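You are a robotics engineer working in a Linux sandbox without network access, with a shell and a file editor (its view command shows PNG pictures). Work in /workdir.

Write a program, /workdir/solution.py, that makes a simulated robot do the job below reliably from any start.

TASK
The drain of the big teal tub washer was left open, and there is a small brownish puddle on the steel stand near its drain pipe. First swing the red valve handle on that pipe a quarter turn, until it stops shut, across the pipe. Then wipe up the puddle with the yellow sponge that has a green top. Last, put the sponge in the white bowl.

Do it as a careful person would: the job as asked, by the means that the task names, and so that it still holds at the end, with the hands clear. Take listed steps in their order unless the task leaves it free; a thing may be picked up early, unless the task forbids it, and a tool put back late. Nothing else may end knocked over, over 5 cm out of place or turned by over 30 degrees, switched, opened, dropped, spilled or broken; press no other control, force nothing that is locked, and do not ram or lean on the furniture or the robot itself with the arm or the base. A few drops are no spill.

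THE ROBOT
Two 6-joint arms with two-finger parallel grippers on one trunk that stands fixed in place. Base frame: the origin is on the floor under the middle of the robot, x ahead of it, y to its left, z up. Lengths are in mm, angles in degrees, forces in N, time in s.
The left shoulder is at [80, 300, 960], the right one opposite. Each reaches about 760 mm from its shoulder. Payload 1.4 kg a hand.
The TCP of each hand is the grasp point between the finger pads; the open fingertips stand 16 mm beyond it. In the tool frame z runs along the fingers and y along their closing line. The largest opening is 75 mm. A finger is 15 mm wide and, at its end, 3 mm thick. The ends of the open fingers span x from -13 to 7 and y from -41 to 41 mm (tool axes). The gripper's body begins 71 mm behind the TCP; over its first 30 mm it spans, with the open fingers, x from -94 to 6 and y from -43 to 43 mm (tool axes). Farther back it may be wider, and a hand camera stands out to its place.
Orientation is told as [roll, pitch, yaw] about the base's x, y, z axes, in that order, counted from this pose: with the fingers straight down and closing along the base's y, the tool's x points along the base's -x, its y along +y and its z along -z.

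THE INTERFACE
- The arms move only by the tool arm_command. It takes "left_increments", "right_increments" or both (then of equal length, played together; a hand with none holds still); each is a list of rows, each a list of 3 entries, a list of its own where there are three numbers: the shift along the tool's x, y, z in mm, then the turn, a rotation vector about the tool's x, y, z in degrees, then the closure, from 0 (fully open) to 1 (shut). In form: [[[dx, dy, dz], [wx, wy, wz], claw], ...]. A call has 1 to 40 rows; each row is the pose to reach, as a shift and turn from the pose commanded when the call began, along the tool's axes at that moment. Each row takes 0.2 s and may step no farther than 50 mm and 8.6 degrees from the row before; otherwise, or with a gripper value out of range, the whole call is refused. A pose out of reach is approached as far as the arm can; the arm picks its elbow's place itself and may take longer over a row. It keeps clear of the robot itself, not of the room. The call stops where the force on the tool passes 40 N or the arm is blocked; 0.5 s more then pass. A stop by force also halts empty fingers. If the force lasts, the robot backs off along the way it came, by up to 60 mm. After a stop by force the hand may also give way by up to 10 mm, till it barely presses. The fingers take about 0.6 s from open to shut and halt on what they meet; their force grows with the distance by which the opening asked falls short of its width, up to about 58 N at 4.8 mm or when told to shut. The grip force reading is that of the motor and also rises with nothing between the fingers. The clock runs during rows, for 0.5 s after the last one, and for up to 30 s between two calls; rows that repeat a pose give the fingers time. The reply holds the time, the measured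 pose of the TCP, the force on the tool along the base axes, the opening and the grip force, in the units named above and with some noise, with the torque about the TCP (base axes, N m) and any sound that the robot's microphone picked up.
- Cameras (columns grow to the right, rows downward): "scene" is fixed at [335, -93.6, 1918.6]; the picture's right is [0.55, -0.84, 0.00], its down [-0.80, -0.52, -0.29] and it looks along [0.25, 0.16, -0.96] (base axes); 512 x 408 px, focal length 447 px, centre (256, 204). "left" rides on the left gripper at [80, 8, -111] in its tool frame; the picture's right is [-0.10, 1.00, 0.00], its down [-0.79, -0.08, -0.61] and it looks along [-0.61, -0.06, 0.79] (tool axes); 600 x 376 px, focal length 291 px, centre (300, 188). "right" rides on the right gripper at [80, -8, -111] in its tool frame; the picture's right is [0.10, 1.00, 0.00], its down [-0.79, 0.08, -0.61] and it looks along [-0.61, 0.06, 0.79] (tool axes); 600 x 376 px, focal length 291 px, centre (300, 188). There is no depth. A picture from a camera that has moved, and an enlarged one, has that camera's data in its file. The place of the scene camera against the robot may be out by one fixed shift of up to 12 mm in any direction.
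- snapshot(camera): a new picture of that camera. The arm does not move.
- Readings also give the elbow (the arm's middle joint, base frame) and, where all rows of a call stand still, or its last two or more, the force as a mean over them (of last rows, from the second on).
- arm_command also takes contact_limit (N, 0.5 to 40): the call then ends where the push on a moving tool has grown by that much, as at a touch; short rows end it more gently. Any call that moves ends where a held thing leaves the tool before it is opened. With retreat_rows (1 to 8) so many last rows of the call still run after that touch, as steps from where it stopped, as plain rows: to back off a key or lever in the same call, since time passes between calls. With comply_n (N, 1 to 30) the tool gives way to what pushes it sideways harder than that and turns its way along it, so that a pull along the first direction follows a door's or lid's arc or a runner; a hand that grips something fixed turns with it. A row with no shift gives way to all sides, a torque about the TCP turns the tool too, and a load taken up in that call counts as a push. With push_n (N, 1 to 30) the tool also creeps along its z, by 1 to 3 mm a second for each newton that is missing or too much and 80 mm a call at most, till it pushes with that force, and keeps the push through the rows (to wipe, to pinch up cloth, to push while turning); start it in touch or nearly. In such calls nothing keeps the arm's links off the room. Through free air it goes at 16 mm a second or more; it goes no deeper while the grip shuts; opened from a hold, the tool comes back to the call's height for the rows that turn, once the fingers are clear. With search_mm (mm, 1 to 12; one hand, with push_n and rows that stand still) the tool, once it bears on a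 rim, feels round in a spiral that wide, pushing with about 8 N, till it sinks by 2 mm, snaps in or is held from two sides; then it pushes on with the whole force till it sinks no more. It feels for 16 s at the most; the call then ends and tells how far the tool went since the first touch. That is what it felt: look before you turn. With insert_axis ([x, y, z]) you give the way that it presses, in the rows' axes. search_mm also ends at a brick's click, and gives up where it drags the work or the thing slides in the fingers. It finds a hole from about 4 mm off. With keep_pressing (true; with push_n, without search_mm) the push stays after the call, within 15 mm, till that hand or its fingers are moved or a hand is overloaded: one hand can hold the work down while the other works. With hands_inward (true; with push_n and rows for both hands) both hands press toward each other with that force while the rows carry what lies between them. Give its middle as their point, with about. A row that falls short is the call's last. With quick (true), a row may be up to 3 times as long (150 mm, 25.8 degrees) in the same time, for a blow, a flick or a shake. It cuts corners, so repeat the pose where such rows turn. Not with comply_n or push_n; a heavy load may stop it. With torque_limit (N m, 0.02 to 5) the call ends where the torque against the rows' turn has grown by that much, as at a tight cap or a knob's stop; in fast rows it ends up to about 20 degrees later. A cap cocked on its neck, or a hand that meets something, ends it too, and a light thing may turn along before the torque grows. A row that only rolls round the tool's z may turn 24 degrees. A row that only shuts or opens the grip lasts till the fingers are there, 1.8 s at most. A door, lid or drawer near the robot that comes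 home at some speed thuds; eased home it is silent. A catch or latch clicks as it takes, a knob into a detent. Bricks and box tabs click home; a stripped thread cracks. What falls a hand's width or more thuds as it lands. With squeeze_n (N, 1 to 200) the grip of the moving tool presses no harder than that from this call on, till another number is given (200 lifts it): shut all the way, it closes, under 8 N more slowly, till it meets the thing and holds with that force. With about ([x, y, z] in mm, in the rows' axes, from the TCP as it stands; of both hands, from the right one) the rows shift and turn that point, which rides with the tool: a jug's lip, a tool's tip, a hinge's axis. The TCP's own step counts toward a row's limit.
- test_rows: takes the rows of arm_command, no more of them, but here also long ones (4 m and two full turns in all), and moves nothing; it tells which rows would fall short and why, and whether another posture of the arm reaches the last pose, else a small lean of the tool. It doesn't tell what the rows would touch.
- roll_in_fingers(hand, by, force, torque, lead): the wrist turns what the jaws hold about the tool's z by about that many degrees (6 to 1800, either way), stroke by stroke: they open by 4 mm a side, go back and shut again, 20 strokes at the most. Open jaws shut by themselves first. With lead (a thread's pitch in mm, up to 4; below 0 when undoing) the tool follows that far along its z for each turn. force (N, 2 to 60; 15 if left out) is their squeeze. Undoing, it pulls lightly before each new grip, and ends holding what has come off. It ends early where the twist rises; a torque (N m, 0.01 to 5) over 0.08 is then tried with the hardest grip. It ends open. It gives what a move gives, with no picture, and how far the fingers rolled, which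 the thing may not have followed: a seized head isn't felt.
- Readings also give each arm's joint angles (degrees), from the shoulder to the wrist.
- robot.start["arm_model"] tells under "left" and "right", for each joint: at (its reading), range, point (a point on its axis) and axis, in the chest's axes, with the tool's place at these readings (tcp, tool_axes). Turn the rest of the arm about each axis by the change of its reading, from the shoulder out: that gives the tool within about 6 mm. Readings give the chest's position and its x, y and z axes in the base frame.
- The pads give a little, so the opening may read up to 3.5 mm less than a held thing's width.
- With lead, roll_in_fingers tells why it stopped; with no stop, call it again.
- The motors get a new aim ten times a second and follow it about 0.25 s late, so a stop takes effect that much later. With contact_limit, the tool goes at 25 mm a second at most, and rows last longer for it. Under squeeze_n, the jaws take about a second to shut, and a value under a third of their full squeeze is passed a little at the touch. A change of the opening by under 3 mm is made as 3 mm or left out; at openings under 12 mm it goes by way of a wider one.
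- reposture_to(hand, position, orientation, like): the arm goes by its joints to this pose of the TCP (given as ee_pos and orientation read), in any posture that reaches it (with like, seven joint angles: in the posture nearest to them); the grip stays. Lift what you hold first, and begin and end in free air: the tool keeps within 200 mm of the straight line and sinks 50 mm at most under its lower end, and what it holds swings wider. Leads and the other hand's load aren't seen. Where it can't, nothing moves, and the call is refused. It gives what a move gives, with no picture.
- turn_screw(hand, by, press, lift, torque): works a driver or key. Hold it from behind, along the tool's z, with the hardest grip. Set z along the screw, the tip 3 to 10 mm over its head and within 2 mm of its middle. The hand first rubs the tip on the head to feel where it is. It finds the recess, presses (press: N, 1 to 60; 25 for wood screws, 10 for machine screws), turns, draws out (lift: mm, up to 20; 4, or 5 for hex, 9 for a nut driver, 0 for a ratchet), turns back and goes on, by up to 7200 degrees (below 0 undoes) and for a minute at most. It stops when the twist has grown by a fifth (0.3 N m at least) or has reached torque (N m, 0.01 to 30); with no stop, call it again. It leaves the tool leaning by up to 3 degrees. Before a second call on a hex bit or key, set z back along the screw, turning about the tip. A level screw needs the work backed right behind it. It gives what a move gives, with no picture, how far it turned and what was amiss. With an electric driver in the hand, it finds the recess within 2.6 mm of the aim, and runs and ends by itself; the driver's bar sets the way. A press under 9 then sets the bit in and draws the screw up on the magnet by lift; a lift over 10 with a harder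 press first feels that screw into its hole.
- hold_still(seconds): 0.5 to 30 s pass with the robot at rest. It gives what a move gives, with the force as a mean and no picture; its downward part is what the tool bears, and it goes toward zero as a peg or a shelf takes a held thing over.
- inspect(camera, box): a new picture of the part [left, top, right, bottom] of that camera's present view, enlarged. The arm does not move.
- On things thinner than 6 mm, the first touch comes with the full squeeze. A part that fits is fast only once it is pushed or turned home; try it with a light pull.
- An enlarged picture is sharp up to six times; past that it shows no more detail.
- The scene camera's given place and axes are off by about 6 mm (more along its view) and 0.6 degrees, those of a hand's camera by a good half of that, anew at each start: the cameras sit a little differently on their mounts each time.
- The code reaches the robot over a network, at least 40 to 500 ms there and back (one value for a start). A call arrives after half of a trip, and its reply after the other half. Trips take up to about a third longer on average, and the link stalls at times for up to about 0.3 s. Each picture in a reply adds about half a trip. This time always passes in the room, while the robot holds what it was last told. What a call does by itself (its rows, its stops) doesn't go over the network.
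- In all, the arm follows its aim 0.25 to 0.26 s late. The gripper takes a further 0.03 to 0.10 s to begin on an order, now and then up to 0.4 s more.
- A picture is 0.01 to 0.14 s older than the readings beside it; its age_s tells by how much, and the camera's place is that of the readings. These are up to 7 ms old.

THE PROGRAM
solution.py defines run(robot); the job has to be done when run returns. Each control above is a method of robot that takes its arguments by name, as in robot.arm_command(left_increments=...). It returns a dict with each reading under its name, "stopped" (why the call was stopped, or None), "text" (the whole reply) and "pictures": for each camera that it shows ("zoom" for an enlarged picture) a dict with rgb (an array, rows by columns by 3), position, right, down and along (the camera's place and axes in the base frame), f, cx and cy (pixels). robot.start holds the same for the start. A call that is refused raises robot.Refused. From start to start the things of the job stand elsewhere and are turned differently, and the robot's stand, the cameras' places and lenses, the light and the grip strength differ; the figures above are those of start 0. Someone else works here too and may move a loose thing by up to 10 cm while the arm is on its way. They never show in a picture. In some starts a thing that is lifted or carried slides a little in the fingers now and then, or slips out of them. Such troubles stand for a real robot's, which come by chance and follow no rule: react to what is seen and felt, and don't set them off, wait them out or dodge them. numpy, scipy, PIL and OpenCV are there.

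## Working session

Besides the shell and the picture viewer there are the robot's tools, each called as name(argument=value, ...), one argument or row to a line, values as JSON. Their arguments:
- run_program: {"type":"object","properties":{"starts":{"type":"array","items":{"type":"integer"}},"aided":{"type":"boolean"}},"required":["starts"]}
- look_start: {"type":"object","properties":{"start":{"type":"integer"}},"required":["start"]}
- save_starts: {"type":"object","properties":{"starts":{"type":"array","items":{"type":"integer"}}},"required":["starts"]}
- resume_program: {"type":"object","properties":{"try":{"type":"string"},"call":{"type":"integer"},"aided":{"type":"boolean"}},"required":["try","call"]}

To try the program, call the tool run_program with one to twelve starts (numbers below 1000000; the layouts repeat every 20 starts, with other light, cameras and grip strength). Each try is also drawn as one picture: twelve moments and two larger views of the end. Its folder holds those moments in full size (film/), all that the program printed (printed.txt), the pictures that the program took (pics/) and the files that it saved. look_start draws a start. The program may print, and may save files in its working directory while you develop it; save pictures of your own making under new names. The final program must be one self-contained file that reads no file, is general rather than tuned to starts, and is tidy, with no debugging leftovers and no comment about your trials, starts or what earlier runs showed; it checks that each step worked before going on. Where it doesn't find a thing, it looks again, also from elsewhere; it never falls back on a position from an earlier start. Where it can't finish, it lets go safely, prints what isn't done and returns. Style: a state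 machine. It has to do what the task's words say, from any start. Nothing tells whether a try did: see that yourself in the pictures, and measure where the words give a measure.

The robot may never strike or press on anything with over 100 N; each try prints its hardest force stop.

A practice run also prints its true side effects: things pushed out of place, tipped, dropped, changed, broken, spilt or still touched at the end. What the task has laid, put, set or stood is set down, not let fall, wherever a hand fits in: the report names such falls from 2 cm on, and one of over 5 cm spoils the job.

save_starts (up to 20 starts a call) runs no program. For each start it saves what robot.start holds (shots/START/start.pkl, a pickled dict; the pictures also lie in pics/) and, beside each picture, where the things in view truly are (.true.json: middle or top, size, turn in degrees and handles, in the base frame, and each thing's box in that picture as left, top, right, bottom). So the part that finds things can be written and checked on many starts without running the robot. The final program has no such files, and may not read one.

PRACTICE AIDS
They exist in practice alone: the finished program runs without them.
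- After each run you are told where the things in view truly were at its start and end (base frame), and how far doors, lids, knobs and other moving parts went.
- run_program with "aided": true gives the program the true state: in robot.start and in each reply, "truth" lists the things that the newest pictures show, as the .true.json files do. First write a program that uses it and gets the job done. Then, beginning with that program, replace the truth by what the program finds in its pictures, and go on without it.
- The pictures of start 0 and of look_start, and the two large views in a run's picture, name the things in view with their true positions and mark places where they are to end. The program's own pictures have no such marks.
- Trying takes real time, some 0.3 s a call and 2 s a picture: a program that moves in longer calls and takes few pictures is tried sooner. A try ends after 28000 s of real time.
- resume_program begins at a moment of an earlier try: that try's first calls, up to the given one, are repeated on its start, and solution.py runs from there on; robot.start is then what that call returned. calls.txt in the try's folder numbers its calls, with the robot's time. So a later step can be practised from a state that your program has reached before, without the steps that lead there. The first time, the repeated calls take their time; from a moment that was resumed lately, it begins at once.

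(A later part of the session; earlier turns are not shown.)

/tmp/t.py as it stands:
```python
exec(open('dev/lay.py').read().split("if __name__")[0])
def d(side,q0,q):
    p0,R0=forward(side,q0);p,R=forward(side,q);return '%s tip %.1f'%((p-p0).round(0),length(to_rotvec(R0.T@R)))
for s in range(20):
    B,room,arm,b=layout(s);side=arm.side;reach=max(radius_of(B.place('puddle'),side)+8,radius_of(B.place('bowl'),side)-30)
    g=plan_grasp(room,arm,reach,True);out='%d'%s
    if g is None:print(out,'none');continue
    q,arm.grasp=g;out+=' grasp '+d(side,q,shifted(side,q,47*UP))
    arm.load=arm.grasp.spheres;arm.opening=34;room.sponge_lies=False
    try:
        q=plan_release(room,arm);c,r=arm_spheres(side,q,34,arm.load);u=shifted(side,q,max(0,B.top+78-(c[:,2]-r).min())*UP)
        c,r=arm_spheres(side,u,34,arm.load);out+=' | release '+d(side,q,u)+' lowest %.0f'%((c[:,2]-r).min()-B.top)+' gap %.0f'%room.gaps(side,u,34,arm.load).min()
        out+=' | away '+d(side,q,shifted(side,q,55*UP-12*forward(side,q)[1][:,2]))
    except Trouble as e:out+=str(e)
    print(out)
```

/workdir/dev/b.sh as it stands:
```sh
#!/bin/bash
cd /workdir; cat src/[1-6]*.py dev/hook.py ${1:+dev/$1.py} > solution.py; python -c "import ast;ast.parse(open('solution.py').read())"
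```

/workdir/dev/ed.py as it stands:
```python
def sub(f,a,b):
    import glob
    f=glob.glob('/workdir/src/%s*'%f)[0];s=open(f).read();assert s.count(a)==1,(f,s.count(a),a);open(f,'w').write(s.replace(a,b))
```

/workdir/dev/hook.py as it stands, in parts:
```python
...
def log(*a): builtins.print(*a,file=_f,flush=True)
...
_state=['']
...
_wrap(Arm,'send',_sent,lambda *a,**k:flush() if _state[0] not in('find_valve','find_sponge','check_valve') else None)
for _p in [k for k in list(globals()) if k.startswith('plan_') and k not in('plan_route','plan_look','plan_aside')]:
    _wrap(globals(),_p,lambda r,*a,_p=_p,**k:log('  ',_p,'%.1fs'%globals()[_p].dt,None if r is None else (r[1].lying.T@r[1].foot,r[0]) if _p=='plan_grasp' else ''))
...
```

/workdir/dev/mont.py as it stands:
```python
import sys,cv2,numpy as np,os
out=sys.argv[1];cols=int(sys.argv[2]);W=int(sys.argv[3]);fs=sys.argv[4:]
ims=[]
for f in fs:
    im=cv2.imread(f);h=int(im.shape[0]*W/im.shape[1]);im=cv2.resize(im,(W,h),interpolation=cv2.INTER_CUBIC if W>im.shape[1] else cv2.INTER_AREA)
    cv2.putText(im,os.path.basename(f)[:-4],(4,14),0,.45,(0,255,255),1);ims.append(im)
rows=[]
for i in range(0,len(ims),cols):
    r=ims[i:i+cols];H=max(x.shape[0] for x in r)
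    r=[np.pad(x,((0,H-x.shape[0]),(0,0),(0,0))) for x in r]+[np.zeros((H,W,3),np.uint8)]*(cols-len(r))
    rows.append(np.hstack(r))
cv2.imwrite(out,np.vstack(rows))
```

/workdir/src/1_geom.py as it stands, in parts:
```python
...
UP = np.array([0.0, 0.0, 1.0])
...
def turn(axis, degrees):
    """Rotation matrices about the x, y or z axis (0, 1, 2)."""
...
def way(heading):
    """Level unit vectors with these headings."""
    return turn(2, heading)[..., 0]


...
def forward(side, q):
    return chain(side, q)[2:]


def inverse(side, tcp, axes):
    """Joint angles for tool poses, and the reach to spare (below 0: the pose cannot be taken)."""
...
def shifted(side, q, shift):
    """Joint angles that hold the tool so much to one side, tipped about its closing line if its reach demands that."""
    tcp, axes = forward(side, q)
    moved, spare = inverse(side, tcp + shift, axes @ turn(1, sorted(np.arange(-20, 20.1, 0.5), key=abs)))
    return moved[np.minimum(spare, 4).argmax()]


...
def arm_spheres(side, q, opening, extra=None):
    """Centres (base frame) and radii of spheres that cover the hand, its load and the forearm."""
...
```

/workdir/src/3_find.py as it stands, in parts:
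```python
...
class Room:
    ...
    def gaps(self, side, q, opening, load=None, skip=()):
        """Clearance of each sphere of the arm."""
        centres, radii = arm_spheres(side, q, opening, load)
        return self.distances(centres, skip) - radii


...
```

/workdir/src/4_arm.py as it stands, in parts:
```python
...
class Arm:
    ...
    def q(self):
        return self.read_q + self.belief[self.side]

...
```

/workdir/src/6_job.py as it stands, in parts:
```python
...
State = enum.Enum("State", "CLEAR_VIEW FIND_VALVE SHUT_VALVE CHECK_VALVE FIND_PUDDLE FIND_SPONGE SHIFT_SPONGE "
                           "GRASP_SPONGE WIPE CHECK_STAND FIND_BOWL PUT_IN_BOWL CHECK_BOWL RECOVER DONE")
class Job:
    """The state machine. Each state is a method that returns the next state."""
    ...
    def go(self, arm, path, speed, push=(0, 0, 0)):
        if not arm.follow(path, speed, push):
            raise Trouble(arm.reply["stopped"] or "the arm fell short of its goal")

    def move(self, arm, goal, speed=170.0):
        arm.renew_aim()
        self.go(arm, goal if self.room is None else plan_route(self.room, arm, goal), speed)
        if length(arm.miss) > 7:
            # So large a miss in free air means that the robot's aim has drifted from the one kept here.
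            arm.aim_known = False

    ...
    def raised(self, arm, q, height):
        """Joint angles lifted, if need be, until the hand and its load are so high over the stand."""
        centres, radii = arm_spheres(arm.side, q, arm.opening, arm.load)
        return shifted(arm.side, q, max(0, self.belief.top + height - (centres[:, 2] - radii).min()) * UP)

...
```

```bash
cd /workdir && python - <<'E'
import sys; sys.path.insert(0,'dev')
from ed import sub
sub('1','''    """Joint angles that hold the tool so much to one side, tipped about its closing line if its reach demands that."""
    tcp, axes = forward(side, q)
    moved, spare = inverse(side, tcp + shift, axes @ turn(1, sorted(np.arange(-20, 20.1, 0.5), key=abs)))
''','''    """Joint angles that hold the tool so much to one side, tipped as little as the arm's reach allows."""
    tcp, axes = forward(side, q)
    tips = turn(2, q[0]) @ turn(1, sorted(np.arange(-20, 20.1, 0.5), key=abs)) @ turn(2, -q[0])
    moved, spare = inverse(side, tcp + shift, tips @ axes)
''')
E
python /tmp/t.py | grep -v none; sed -n '/== FIND_BOWL/,$p' runs/022_start443/log.txt | cut -c1-170;  python dev/mont.py /tmp/o2.png 2 760 runs/022_start443/d*put_in_bowl*.jpg
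```

```text
0 grasp [ 0. -0. 47.] tip 0.0 | release [ 0.  0. 54.] tip 0.0 lowest 78 gap 22 | away [-9. -0. 63.] tip 0.0
1 grasp [ 0.  0. 47.] tip 2.5 | release [-0.  0. 59.] tip 4.5 lowest 67 gap 35 | away [-11.  -1.  60.] tip 1.5
2 grasp [ 0.  0. 47.] tip 0.0 | release [-0. -0. 56.] tip 3.0 lowest 76 gap 20 | away [-8. -2. 64.] tip 2.0
3 grasp [ 0. -0. 47.] tip 0.0 | release [ 0. -0. 68.] tip 4.0 lowest 68 gap -15 | away [-11.   1.  60.] tip 0.0
6 grasp [ 0.  0. 47.] tip 0.0 | release [-0. -0. 71.] tip 0.0 lowest 78 gap 22 | away [-1. -6. 65.] tip 0.0
8 grasp [ 0.  0. 47.] tip 1.0 | release [-0.  0. 72.] tip 5.0 lowest 82 gap 26 | away [-6. -1. 65.] tip 3.0
10 grasp [ 0.  0. 47.] tip 0.0 | release [ 0.  0. 65.] tip 4.5 lowest 82 gap 26 | away [-7. -1. 65.] tip 3.0
12 grasp [-0.  0. 47.] tip 0.0 | release [ 0. -0. 71.] tip 0.0 lowest 78 gap 22 | away [-2. -6. 65.] tip 0.0
13 grasp [ 0.  0. 47.] tip 1.5 | release [ 0. -0. 50.] tip 1.0 lowest 77 gap 21 | away [-9.  0. 62.] tip 0.0
15 grasp [ 0.  0. 47.] tip 0.0 | release [ 0.  0. 57.] tip 2.5 lowest 76 gap 20 | away [-10.  -1.  62.] tip 0.5
16 grasp [-0.  0. 47.] tip 0.0 | release [-0.  0. 65.] tip 2.0 lowest 80 gap 24 | away [-7. -1. 65.] tip 0.5
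17 grasp [ 0. -0. 47.] tip 0.0 | release [-0. -0. 82.] tip 0.0 lowest 78 gap 22 | away [-6.  1. 65.] tip 0.0
18 grasp [ 0.  0. 47.] tip 0.0 | release [-0.  0. 74.] tip 0.0 lowest 78 gap 22 | away [-6. -0. 65.] tip 0.0
19 grasp [-0. -0. 47.] tip 0.0 | release [ 0.  0. 69.] tip 5.0 lowest 83 gap 27 | away [-8.  1. 64.] tip 2.5
== FIND_BOWL t 142.4
   l t145 [666.2  99.7 966.2] h-21 t56 miss [0.3 1.4 1.1] F [-1.  0. -3.] w31.5/9 
   pic 25 find_bowl_scene
   pic 26 find_bowl_scene
   bowl 26 [801.4 205.  919.1] asked [803.4 202.4 919.1] (0.64, array([173.2, 169.8, 166.2], dtype=float32), np.float32(179.77498), np.float64(1.0))
== PUT_IN_BOWL t 144.9
   plan_release 1.9s 
   l t151 [767.5 206.5 975.1] h-8 t69 miss [-2.1 -2.6 -6.8] F [-8.  1. -1.] w31.5/9 
   pic 27 put_in_bowl_left
   load 27 True
   pic 28 put_in_bowl_scene
   bowl 27 [805.6 206.  919.1] asked [801.4 205.  919.1] (0.8, array([185. , 172.6, 163.1], dtype=float32), np.float32(80.079056), np.float64(1.0))
   bowl 28 [801.8 204.6 919.1] asked [801.4 205.  919.1] (0.57, array([162.3, 159. , 152.8], dtype=float32), np.float32(164.0625), np.float64(0.48))
   l t156 [770.6 210.6 924. ] h-7 t65 miss [1.8 1.4 3.3] F [ 1. -0.  1.] w31.5/10 
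   l t158 [770.8 209.6 920.5] h-7 t65 miss [ 2.1  0.4 -0.2] F [-9.  1. -0.] w75.0/0 
   l t161 [771.5 209.3 980. ] h-7 t70 miss [-0.2 -0.2  1. ] F [ 7. -1. -1.] w75.0/0 
== CHECK_BOWL t 161.1
   l t165 [ 311.   415.7 1030.4] h24 t46 miss [ 0.6 -1.1  4.5] F [3. 1. 2.] w75.0/0 
   pic 29 check_bowl_scene
   pic 30 check_bowl_scene
   bowl 30 [801.4 205.  919.1] asked [803.4 202.4 919.1] (0.56, array([125.1, 121.1, 114.2], dtype=float32), np.float32(178.18597), np.float64(1.0))
   pic 31 check_bowl_scene
PRINT All done.
```

View /tmp/o2.png

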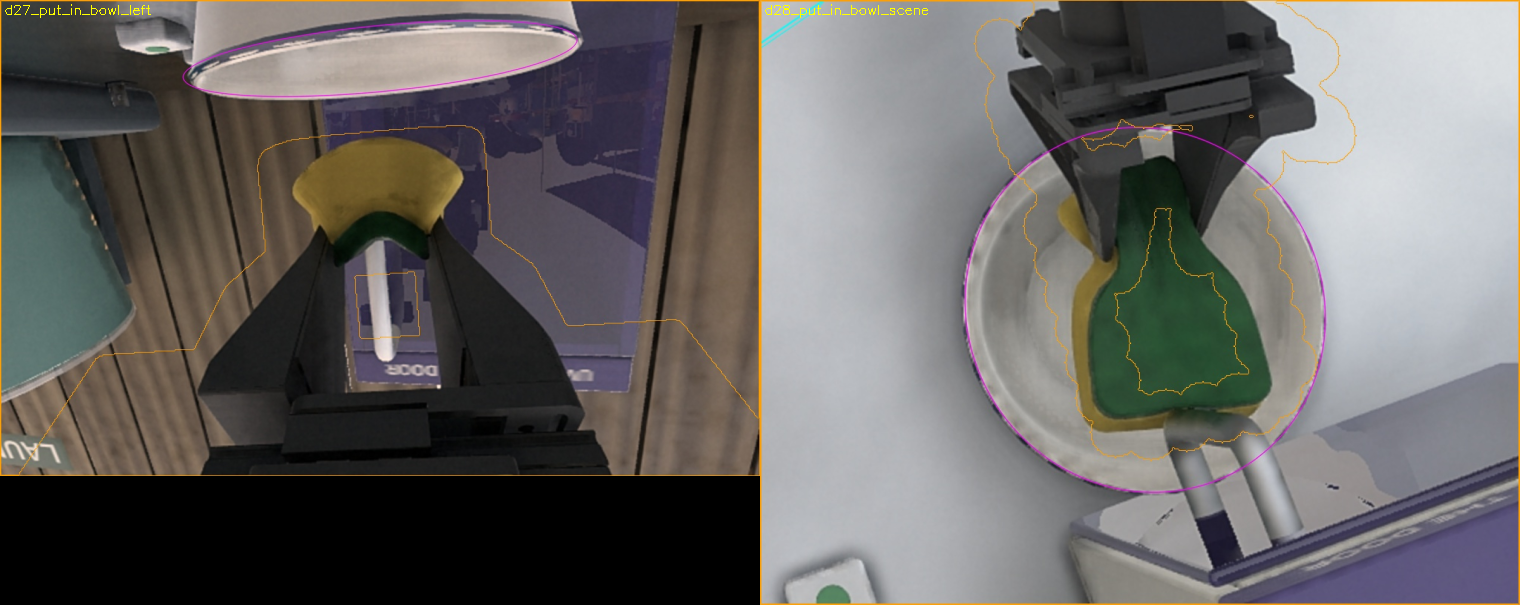

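```bash
cd /workdir && python - <<'E'
import sys; sys.path.insert(0,'dev')
from ed import sub
sub('6','''    def raised(self, arm, q, height):
        """Joint angles lifted, if need be, until the hand and its load are so high over the stand."""
        centres, radii = arm_spheres(arm.side, q, arm.opening, arm.load)
        return shifted(arm.side, q, max(0, self.belief.top + height - (centres[:, 2] - radii).min()) * UP)

''','')
sub('5','''def plan_look(''','''def plan_lift(room, arm, q, height):
    """Joint angles that hold the hand and its load at least so high over the stand, above q or a little beside it."""
    centres, radii = arm_spheres(arm.side, q, arm.opening, arm.load)
    lift = max(0, room.belief.top + height - (centres[:, 2] - radii).min()) * UP
    poses = np.array([shifted(arm.side, q, lift + nudge) for nudge in (0, *14 * way(np.arange(0, 360, 30)))])
    return poses[np.minimum(room.gaps(arm.side, poses, arm.opening, arm.load, ["stand"]).min(1), 10).argmax()]


def plan_look(''')
sub('6','self.raised(arm, arm.goal, height)','plan_lift(self.room, arm, arm.goal, height)')
sub('6','''        self.move(arm, self.raised(arm, q, self.CARRYING_HEIGHT), 110)
''','''        above = plan_lift(self.room, arm, q, self.CARRYING_HEIGHT)
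        self.move(arm, above, 110)
''')
sub('6','self.go(arm, self.raised(arm, q, self.CARRYING_HEIGHT), 50)','self.go(arm, above, 50)')
E
sed -i "s/if k.startswith('plan_') and k not in('plan_route','plan_look','plan_aside')/if k.startswith('plan_') and k not in('plan_route','plan_look','plan_aside','plan_lift')/" dev/hook.py
sed -i 's/u=shifted(side,q,max(0,B.top+78-(c\[:,2\]-r).min())\*UP)/u=plan_lift(room,arm,q,78)/' /tmp/t.py; python /tmp/t.py | grep -E '^(1|3|2) '
cat > dev/e17.py <<'E'
# fault: the first grasp comes down off-centre so that the sponge is flicked onto its edge
_sip=Job.sponge_in_place
def sip(self,arm):
    r=_sip(self,arm)
    if _state[0]=='grasp_sponge' and self.visits[State.GRASP_SPONGE]==1:
        v=(6.5 if int(time.time())%2 else -6.5)*way(self.belief['sponge'][2]+90);self.belief['sponge'][:2]+=v[:2];log('FAULT',v)
        self.sponge_in_place=lambda arm:True if self.visits[State.GRASP_SPONGE]==1 else _sip(self,arm)
    return r
Job.sponge_in_place=sip
E
dev/b.sh e17
```

```text
1 grasp [ 0.  0. 47.] tip 2.5 | release [-0.  0. 59.] tip 4.5 lowest 67 gap 35 | away [-11.  -1.  60.] tip 1.5
2 grasp [ 0.  0. 47.] tip 0.0 | release [-0. -0. 56.] tip 3.0 lowest 76 gap 20 | away [-8. -2. 64.] tip 2.0
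3 grasp [ 0. -0. 47.] tip 0.0 | release [-14.   0.  68.] tip 0.0 lowest 78 gap -2 | away [-11.   1.  60.] tip 0.0
```

run_program(
  starts=[241,443,948,342],
  aided=true,
)

```text
start 241: the program ran to its end; ended at 180 s after 92 calls; force stops 0; side effects: none; picture: runs/025_start241/film.png
truly, at the start (base frame, mm): washer drain valve middle [455.0, -568.0, 919.0], turned to 90.0 degrees (shut 0.0, open 90.0); sponge middle [583.0, -314.0, 878.0]; enamel bowl middle [797.0, -261.0, 890.0], turned 105.0 degrees; washer lid middle [514.0, -797.0, 1139.0], turned to -0.0 degrees (shut 0.0, open 92.0)
truly, at the end (base frame, mm): washer drain valve middle [436.0, -568.0, 919.0], turned to -0.0 degrees (shut 0.0, open 90.0); sponge middle [792.0, -259.0, 895.0]; enamel bowl middle [794.0, -260.0, 890.0], turned 102.0 degrees; washer lid middle [514.0, -797.0, 1139.0], turned to -0.0 degrees (shut 0.0, open 92.0)
truly, parts that move: washer drain valve turns from 0 (shut) to 90 (open) degrees: 90 at the start, -0 to 90 on the way, -0 at the end; washer lid turns from 0 (shut) to 92 (open) degrees: -0 at the start, -0 to -0 on the way, -0 at the end; steriliser door turns from 0 (shut) to 105 (open) degrees: 0 at the start, 0 to 0 on the way, 0 at the end; filter pump slides from 0 (shut) to 60 (open) mm: -0 at the start, -0 to -0 on the way, -0 at the end; backflush valve turns from 0 (shut) to 90 (open) degrees: -0 at the start, -0 to -0 on the way, -0 at the end
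All done.

start 443: the program ran to its end; ended at 169 s after 98 calls; force stops 0; side effects: none; picture: runs/025_start443/film.png
truly, at the start (base frame, mm): washer drain valve middle [723.0, -180.0, 919.0], turned to 90.0 degrees (shut 0.0, open 90.0); sponge middle [628.0, 84.0, 878.0]; enamel bowl middle [810.0, 204.0, 890.0], turned -89.0 degrees; steel beaker middle [640.0, 500.0, 912.0], turned -180.0 degrees
truly, at the end (base frame, mm): washer drain valve middle [710.0, -193.0, 919.0], turned to -0.0 degrees (shut 0.0, open 90.0); sponge middle [807.0, 206.0, 895.0]; enamel bowl middle [806.0, 204.0, 890.0], turned -83.0 degrees; steel beaker middle [640.0, 500.0, 912.0], turned -180.0 degrees
truly, parts that move: washer drain valve turns from 0 (shut) to 90 (open) degrees: 90 at the start, -0 to 90 on the way, -0 at the end; washer lid turns from 0 (shut) to 92 (open) degrees: -0 at the start, -0 to -0 on the way, -0 at the end; washer crank turns from 0 (shut) to 360 (open) degrees: 0 at the start, 0 to 0 on the way, 0 at the end; steriliser door turns from 0 (shut) to 105 (open) degrees: 0 at the start, 0 to 0 on the way, 0 at the end; steriliser key slides from 0 (shut) to 3 (open) mm: -0 at the start, -0 to -0 on the way, -0 at the end; backflush valve turns from 0 (shut) to 90 (open) degrees: -0 at the start, -0 to -0 on the way, -0 at the end; filter pump slides from 0 (shut) to 60 (open) mm: -0 at the start, -0 to -0 on the way, -0 at the end
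All done.

start 948: the program ran to its end; ended at 177 s after 119 calls; force stops 0; side effects: none; picture: runs/025_start948/film.png
truly, at the start (base frame, mm): washer drain valve middle [673.0, -130.0, 919.0], turned to 90.0 degrees (shut 0.0, open 90.0); sponge middle [601.0, 148.0, 878.0]; enamel bowl middle [641.0, 391.0, 890.0], turned -123.0 degrees; steel beaker middle [590.0, 550.0, 912.0], turned -180.0 degrees; blue flannel middle [633.0, -622.0, 865.0], its own corners [[533.0, -518.0, 865.0], [527.0, -715.0, 865.0], [726.0, -722.0, 865.0], [731.0, -525.0, 865.0]], 100% lying open; steriliser door middle [834.0, 295.0, 987.0], turned to 0.0 degrees (shut 0.0, open 105.0)
truly, at the end (base frame, mm): washer drain valve middle [660.0, -143.0, 919.0], turned to -0.0 degrees (shut 0.0, open 90.0); sponge middle [638.0, 390.0, 895.0]; enamel bowl middle [641.0, 391.0, 890.0], turned -123.0 degrees; steel beaker middle [590.0, 550.0, 912.0], turned -180.0 degrees; blue flannel middle [633.0, -622.0, 865.0], its own corners [[533.0, -518.0, 865.0], [527.0, -715.0, 865.0], [726.0, -722.0, 865.0], [731.0, -525.0, 865.0]], 100% lying open
truly, parts that move: washer drain valve turns from 0 (shut) to 90 (open) degrees: 90 at the start, -0 to 90 on the way, -0 at the end; steriliser door turns from 0 (shut) to 105 (open) degrees: 0 at the start, 0 to 0 on the way, 0 at the end; washer lid turns from 0 (shut) to 92 (open) degrees: -0 at the start, -0 to -0 on the way, -0 at the end; washer crank turns from 0 (shut) to 360 (open) degrees: 0 at the start, 0 to 0 on the way, 0 at the end; steriliser key slides from 0 (shut) to 3 (open) mm: -0 at the start, -0 to -0 on the way, -0 at the end; backflush valve turns from 0 (shut) to 90 (open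) degrees: -0 at the start, -0 to -0 on the way, -0 at the end; filter pump slides from 0 (shut) to 60 (open) mm: -0 at the start, -0 to -0 on the way, -0 at the end
GRASP_SPONGE: a finger has landed on something
All done.

start 342: the program ran to its end; ended at 184 s after 120 calls; force stops 0; side effects: none; picture: runs/025_start342/film.png
truly, at the start (base frame, mm): washer drain valve middle [673.0, -80.0, 919.0], turned to 90.0 degrees (shut 0.0, open 90.0); sponge middle [617.0, 246.0, 878.0]; enamel bowl middle [672.0, 446.0, 890.0], turned 149.0 degrees; steel beaker middle [590.0, 600.0, 912.0], turned -180.0 degrees; blue flannel middle [633.0, -572.0, 865.0], its own corners [[533.0, -468.0, 865.0], [527.0, -665.0, 865.0], [726.0, -672.0, 865.0], [731.0, -475.0, 865.0]], 100% lying open; steriliser door middle [834.0, 345.0, 987.0], turned to 0.0 degrees (shut 0.0, open 105.0)
truly, at the end (base frame, mm): washer drain valve middle [660.0, -93.0, 919.0], turned to -0.0 degrees (shut 0.0, open 90.0); sponge middle [673.0, 442.0, 895.0]; enamel bowl middle [672.0, 446.0, 890.0], turned 149.0 degrees; steel beaker middle [590.0, 600.0, 912.0], turned -180.0 degrees; blue flannel middle [633.0, -572.0, 865.0], its own corners [[533.0, -468.0, 865.0], [527.0, -665.0, 865.0], [726.0, -672.0, 865.0], [731.0, -475.0, 865.0]], 100% lying open; steel beaker middle [590.0, 730.0, 912.0], turned -90.0 degrees
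truly, parts that move: washer drain valve turns from 0 (shut) to 90 (open) degrees: 90 at the start, -0 to 90 on the way, -0 at the end; steriliser door turns from 0 (shut) to 105 (open) degrees: 0 at the start, 0 to 0 on the way, 0 at the end; washer lid turns from 0 (shut) to 92 (open) degrees: -0 at the start, -0 to -0 on the way, -0 at the end; washer crank turns from 0 (shut) to 360 (open) degrees: 0 at the start, 0 to 0 on the way, 0 at the end; steriliser key slides from 0 (shut) to 3 (open) mm: -0 at the start, -0 to -0 on the way, -0 at the end; backflush valve turns from 0 (shut) to 90 (open) degrees: -0 at the start, -0 to -0 on the way, -0 at the end; filter pump slides from 0 (shut) to 60 (open) mm: -0 at the start, -0 to -0 on the way, -0 at the end
GRASP_SPONGE: a finger has landed on something
All done.
```

```bash
cd /workdir && for s in 241 443; do sed -n '/== GRASP_SPONGE/,$p' runs/025_start$s/log.txt | grep -v '   pic' | cut -c1-150 | grep -v 'bowl '; done; tail -3 runs/024_start241/calls.txt | cut -c1-150; tail -3 runs/024_start443/calls.txt | cut -c1-150; dev/b.sh
```

```text
== GRASP_SPONGE t 97.8
   plan_grasp 0.0s (array([ 24. ,   0. , -21.1]), array([-16. ,  62.3,  39.4,  77.8, -54. , -89.5]))
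   r t104 [ 576.8 -335.4  928.9] h72 t54 miss [-0.5 -0.5 -2.3] F [ 2. -0.  2.] w75.0/0 sp [ 583. -314.  878.] 78 top 894.0
   obs 20 green True [0.5 3.8] [ 578.9 -306.6   78.7] top 862.7
FAULT [ 6.4 -1.3 -0. ]
   plan_grasp 0.0s (array([ 20. ,   0. , -21.1]), array([-15.1,  62.4,  39.4,  76.5, -54. , -87.9]))
   r t108 [ 583.2 -328.6  924.4] h72 t54 miss [ 1.9 -1.1  1.5] F [-6.  1. -0.] w75.0/0 sp [ 583. -314.  878.] 78 top 894.0
   r t110 [ 581.2 -326.2  883.6] h74 t54 miss [-0.2  1.4 -0.3] F [14. -7.  0.] w75.0/0 sp [ 585. -314.  878.] 78 top 894.0
   r t116 [ 582.6 -325.1  889.9] h73 t54 miss [1.3 2.4 6.1] F [ 1. -1.  0.] w34.4/9 sp [ 589. -314.  881.] 76 top 900.0
   r t117 [ 580.5 -325.5  904.3] h74 t54 miss [-0.8  2.  -1.6] F [-12.   6.  -2.] w34.4/10 sp [ 587. -314.  896.] 76 top 915.0
   load 21 True
== WIPE t 118.7
   plan_wipe 0.0s 
   r t126 [ 467.3 -442.3  898.8] h-27 t54 miss [-0.5 -1.2 -3. ] F [ 0. -0.  1.] w34.4/10 sp [ 485. -449.  892.] -24 top 911.0
   load 22 True
   r t129 [ 470.1 -443.6  886.7] h-27 t55 miss [ 2.3 -2.6  2.8] F [-0.  1.  4.] w34.5/9 sp [ 488. -450.  881.] -24 top 899.0
   r t131 [ 468.1 -442.8  882.7] h-27 t54 miss [ 0.3 -1.7 -1.1] F [-0.  0.  5.] w34.6/10 sp [ 487. -450.  879.] -24 top 896.0
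   r t142 [ 482.6 -396.5  884.2] h-26 t54 miss [ 1.5 -0.   0.4] F [ 4. -2.  2.] w34.5/10 sp [ 501. -405.  879.] -25 top 896.0
   r t144 [ 484.4 -396.7  889.2] h-26 t55 miss [ 3.4 -0.2  5.4] F [ 3. -1. -2.] w34.4/9 sp [ 502. -406.  882.] -24 top 901.0
   r t145 [ 482.6 -396.4  909. ] h-26 t54 miss [1.6 0.  3.1] F [ 0. -1. -3.] w34.4/9 sp [ 500. -405.  901.] -24 top 921.0
== CHECK_STAND t 145.3
   r t148 [ 442.4 -511.2  971.3] h-41 t62 miss [ 1.2 -1.   0.5] F [-0.  0.  1.] w34.4/9 sp [ 458. -523.  967.] -41 top 991.0
   spills 23 []
== FIND_BOWL t 148.4
   r t151 [ 440.3 -510.   977.6] h-41 t62 miss [-0.9  0.2 -0.7] F [ 0. -1. -2.] w34.4/9 sp [ 456. -522.  972.] -41 top 996.0
== PUT_IN_BOWL t 151.0
   plan_release 1.8s 
   r t162 [ 772.5 -256.6  974.2] h4 t67 miss [ 0.5  0.9 -5.3] F [ 9. -0.  2.] w34.4/9 sp [ 791. -259.  967.] 6 top 992.0
   load 26 True
   r t168 [ 771.5 -255.2  914.2] h4 t63 miss [-0.5  2.3 -2.4] F [2. 1. 2.] w34.4/9 sp [ 791. -258.  908.] 7 top 930.0
   r t170 [ 771.8 -255.1  913.9] h4 t63 miss [-0.2  2.3 -2.7] F [-8. -1.  0.] w74.4/0 sp [ 792. -259.  895.] 4 top 913.0
   r t173 [ 761.2 -257.   975.6] h4 t64 miss [-0.  -1.2  1.1] F [-1.  1. -2.] w74.4/0 sp [ 792. -259.  895.] 3 top 913.0
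== CHECK_BOWL t 173.4
   r t178 [ 310.5 -418.5 1031.1] h-26 t46 miss [ 0.1 -1.8  5.2] F [3. 0. 1.] w74.4/0 sp [ 792. -259.  895.] 3 top 913.0
PRINT All done.
== GRASP_SPONGE t 98.8
   plan_grasp 0.0s (array([ 28. ,   0. , -24.1]), array([-8.6, 56.9, 51.7, 41.4, 49.2, 52.8]))
   l t104 [611.7 113.3 934. ] h-75 t55 miss [-0.4  0.7 -0.7] F [-9.  0. -2.] w75.0/0 sp [628.  84. 878.] -75 top 894.0
   obs 22 green True [0.2 0.8] [619.7  86.7 104.9] top 863.3
FAULT [-6.3 -1.7  0. ]
   plan_grasp 0.0s (array([ 28. ,   0. , -24.1]), array([-8.7, 54.8, 55.9, 39.1, 49. , 52.3]))
   l t107 [605.5 112.  922.9] h-75 t55 miss [-0.7 -0.1 -3.5] F [9. 0. 0.] w75.0/0 sp [628.  84. 878.] -75 top 894.0
   l t109 [606.5 111.  887.4] h-75 t55 miss [ 0.3 -1.  -0. ] F [-0.  0.  2.] w75.0/0 sp [628.  84. 878.] -75 top 894.0
   l t114 [608.7 110.9 887.1] h-75 t56 miss [ 2.6 -1.1 -0.3] F [-3.  1.  1.] w32.0/9 sp [626.  81. 879.] -70 top 896.0
   l t116 [605.9 110.1 911.3] h-75 t56 miss [-0.2 -1.9  1.9] F [-3. -0. -1.] w29.5/10 sp [624.  81. 900.] -70 top 919.0
   load 23 True
== WIPE t 117.6
   plan_wipe 0.0s 
   l t122 [602.3 -34.2 900.6] h-29 t55 miss [-2.  -1.4 -4.8] F [-9.  6. -0.] w29.5/10 sp [640. -49. 889.] -25 top 909.0
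   load 24 True
   l t125 [605.2 -36.  893.1] h-29 t56 miss [ 0.9 -3.2  5.7] F [ 5. -3.  3.] w29.5/10 sp [643. -50. 882.] -25 top 902.0
   l t126 [602.5 -35.2 885.4] h-29 t55 miss [-1.8 -2.4 -2. ] F [ 4. -2.  5.] w29.8/10 sp [642. -49. 880.] -24 top 896.0
   l t141 [632.1  14.8 884.5] h-29 t56 miss [ 0.5 -1.2 -2.9] F [ 7. -4.  2.] w29.8/10 sp [670.  -3. 879.] -22 top 896.0
   l t142 [633.6  13.6 889.4] h-30 t57 miss [ 2.1 -2.4  2. ] F [-2.  1. -1.] w29.8/11 sp [671.  -2. 880.] -24 top 898.0
   l t143 [631.   15.9 905.5] h-30 t55 miss [-0.6 -0.1 -3.9] F [-1. -1. -3.] w29.5/9 sp [667.   0. 893.] -25 top 913.0
== CHECK_STAND t 143.1
   l t146 [666.1 100.5 909.5] h-21 t55 miss [0.6 2.2 0.1] F [-0.  0. -2.] w29.5/9 sp [704.  88. 898.] -17 top 918.0
   spills 25 []
== FIND_BOWL t 145.5
   l t148 [665.2  99.6 965.1] h-21 t55 miss [-0.4  1.3 -0.3] F [-1.  0. -3.] w29.5/9 sp [703.  89. 953.] -17 top 973.0
== PUT_IN_BOWL t 148.1
   plan_release 1.6s 
   l t154 [754.3 210.6 980.3] h-7 t64 miss [-0.8  1.3 -3.4] F [-10.   1.  -1.] w29.5/10 sp [794. 207. 974.] -3 top 995.0
   load 28 True
   l t159 [768.5 209.5 915.8] h-7 t64 miss [-0.6  0.2 -5.1] F [10. -2.  1.] w29.5/10 sp [808. 205. 909.] -3 top 930.0
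   l t160 [768.8 209.7 916.1] h-7 t64 miss [-0.3  0.5 -4.8] F [-3.  2. -0.] w75.0/0 sp [807. 206. 895.] -4 top 912.0
   l t163 [758.2 209.8 981. ] h-7 t65 miss [ 0.1 -1.2  4.6] F [-3.  1. -2.] w75.0/0 sp [807. 206. 895.] -4 top 912.0
== CHECK_BOWL t 163.2
   l t167 [ 310.7  415.3 1030.6] h24 t46 miss [ 0.3 -1.5  4.7] F [2. 0. 1.] w75.0/0 sp [807. 206. 895.] -4 top 912.0
PRINT All done.
43 70.7 s arm_command
44 71.8 s reposture_to
45 73.6 s arm_command
74 121.1 s arm_command
75 122.0 s reposture_to
76 123.6 s arm_command
```

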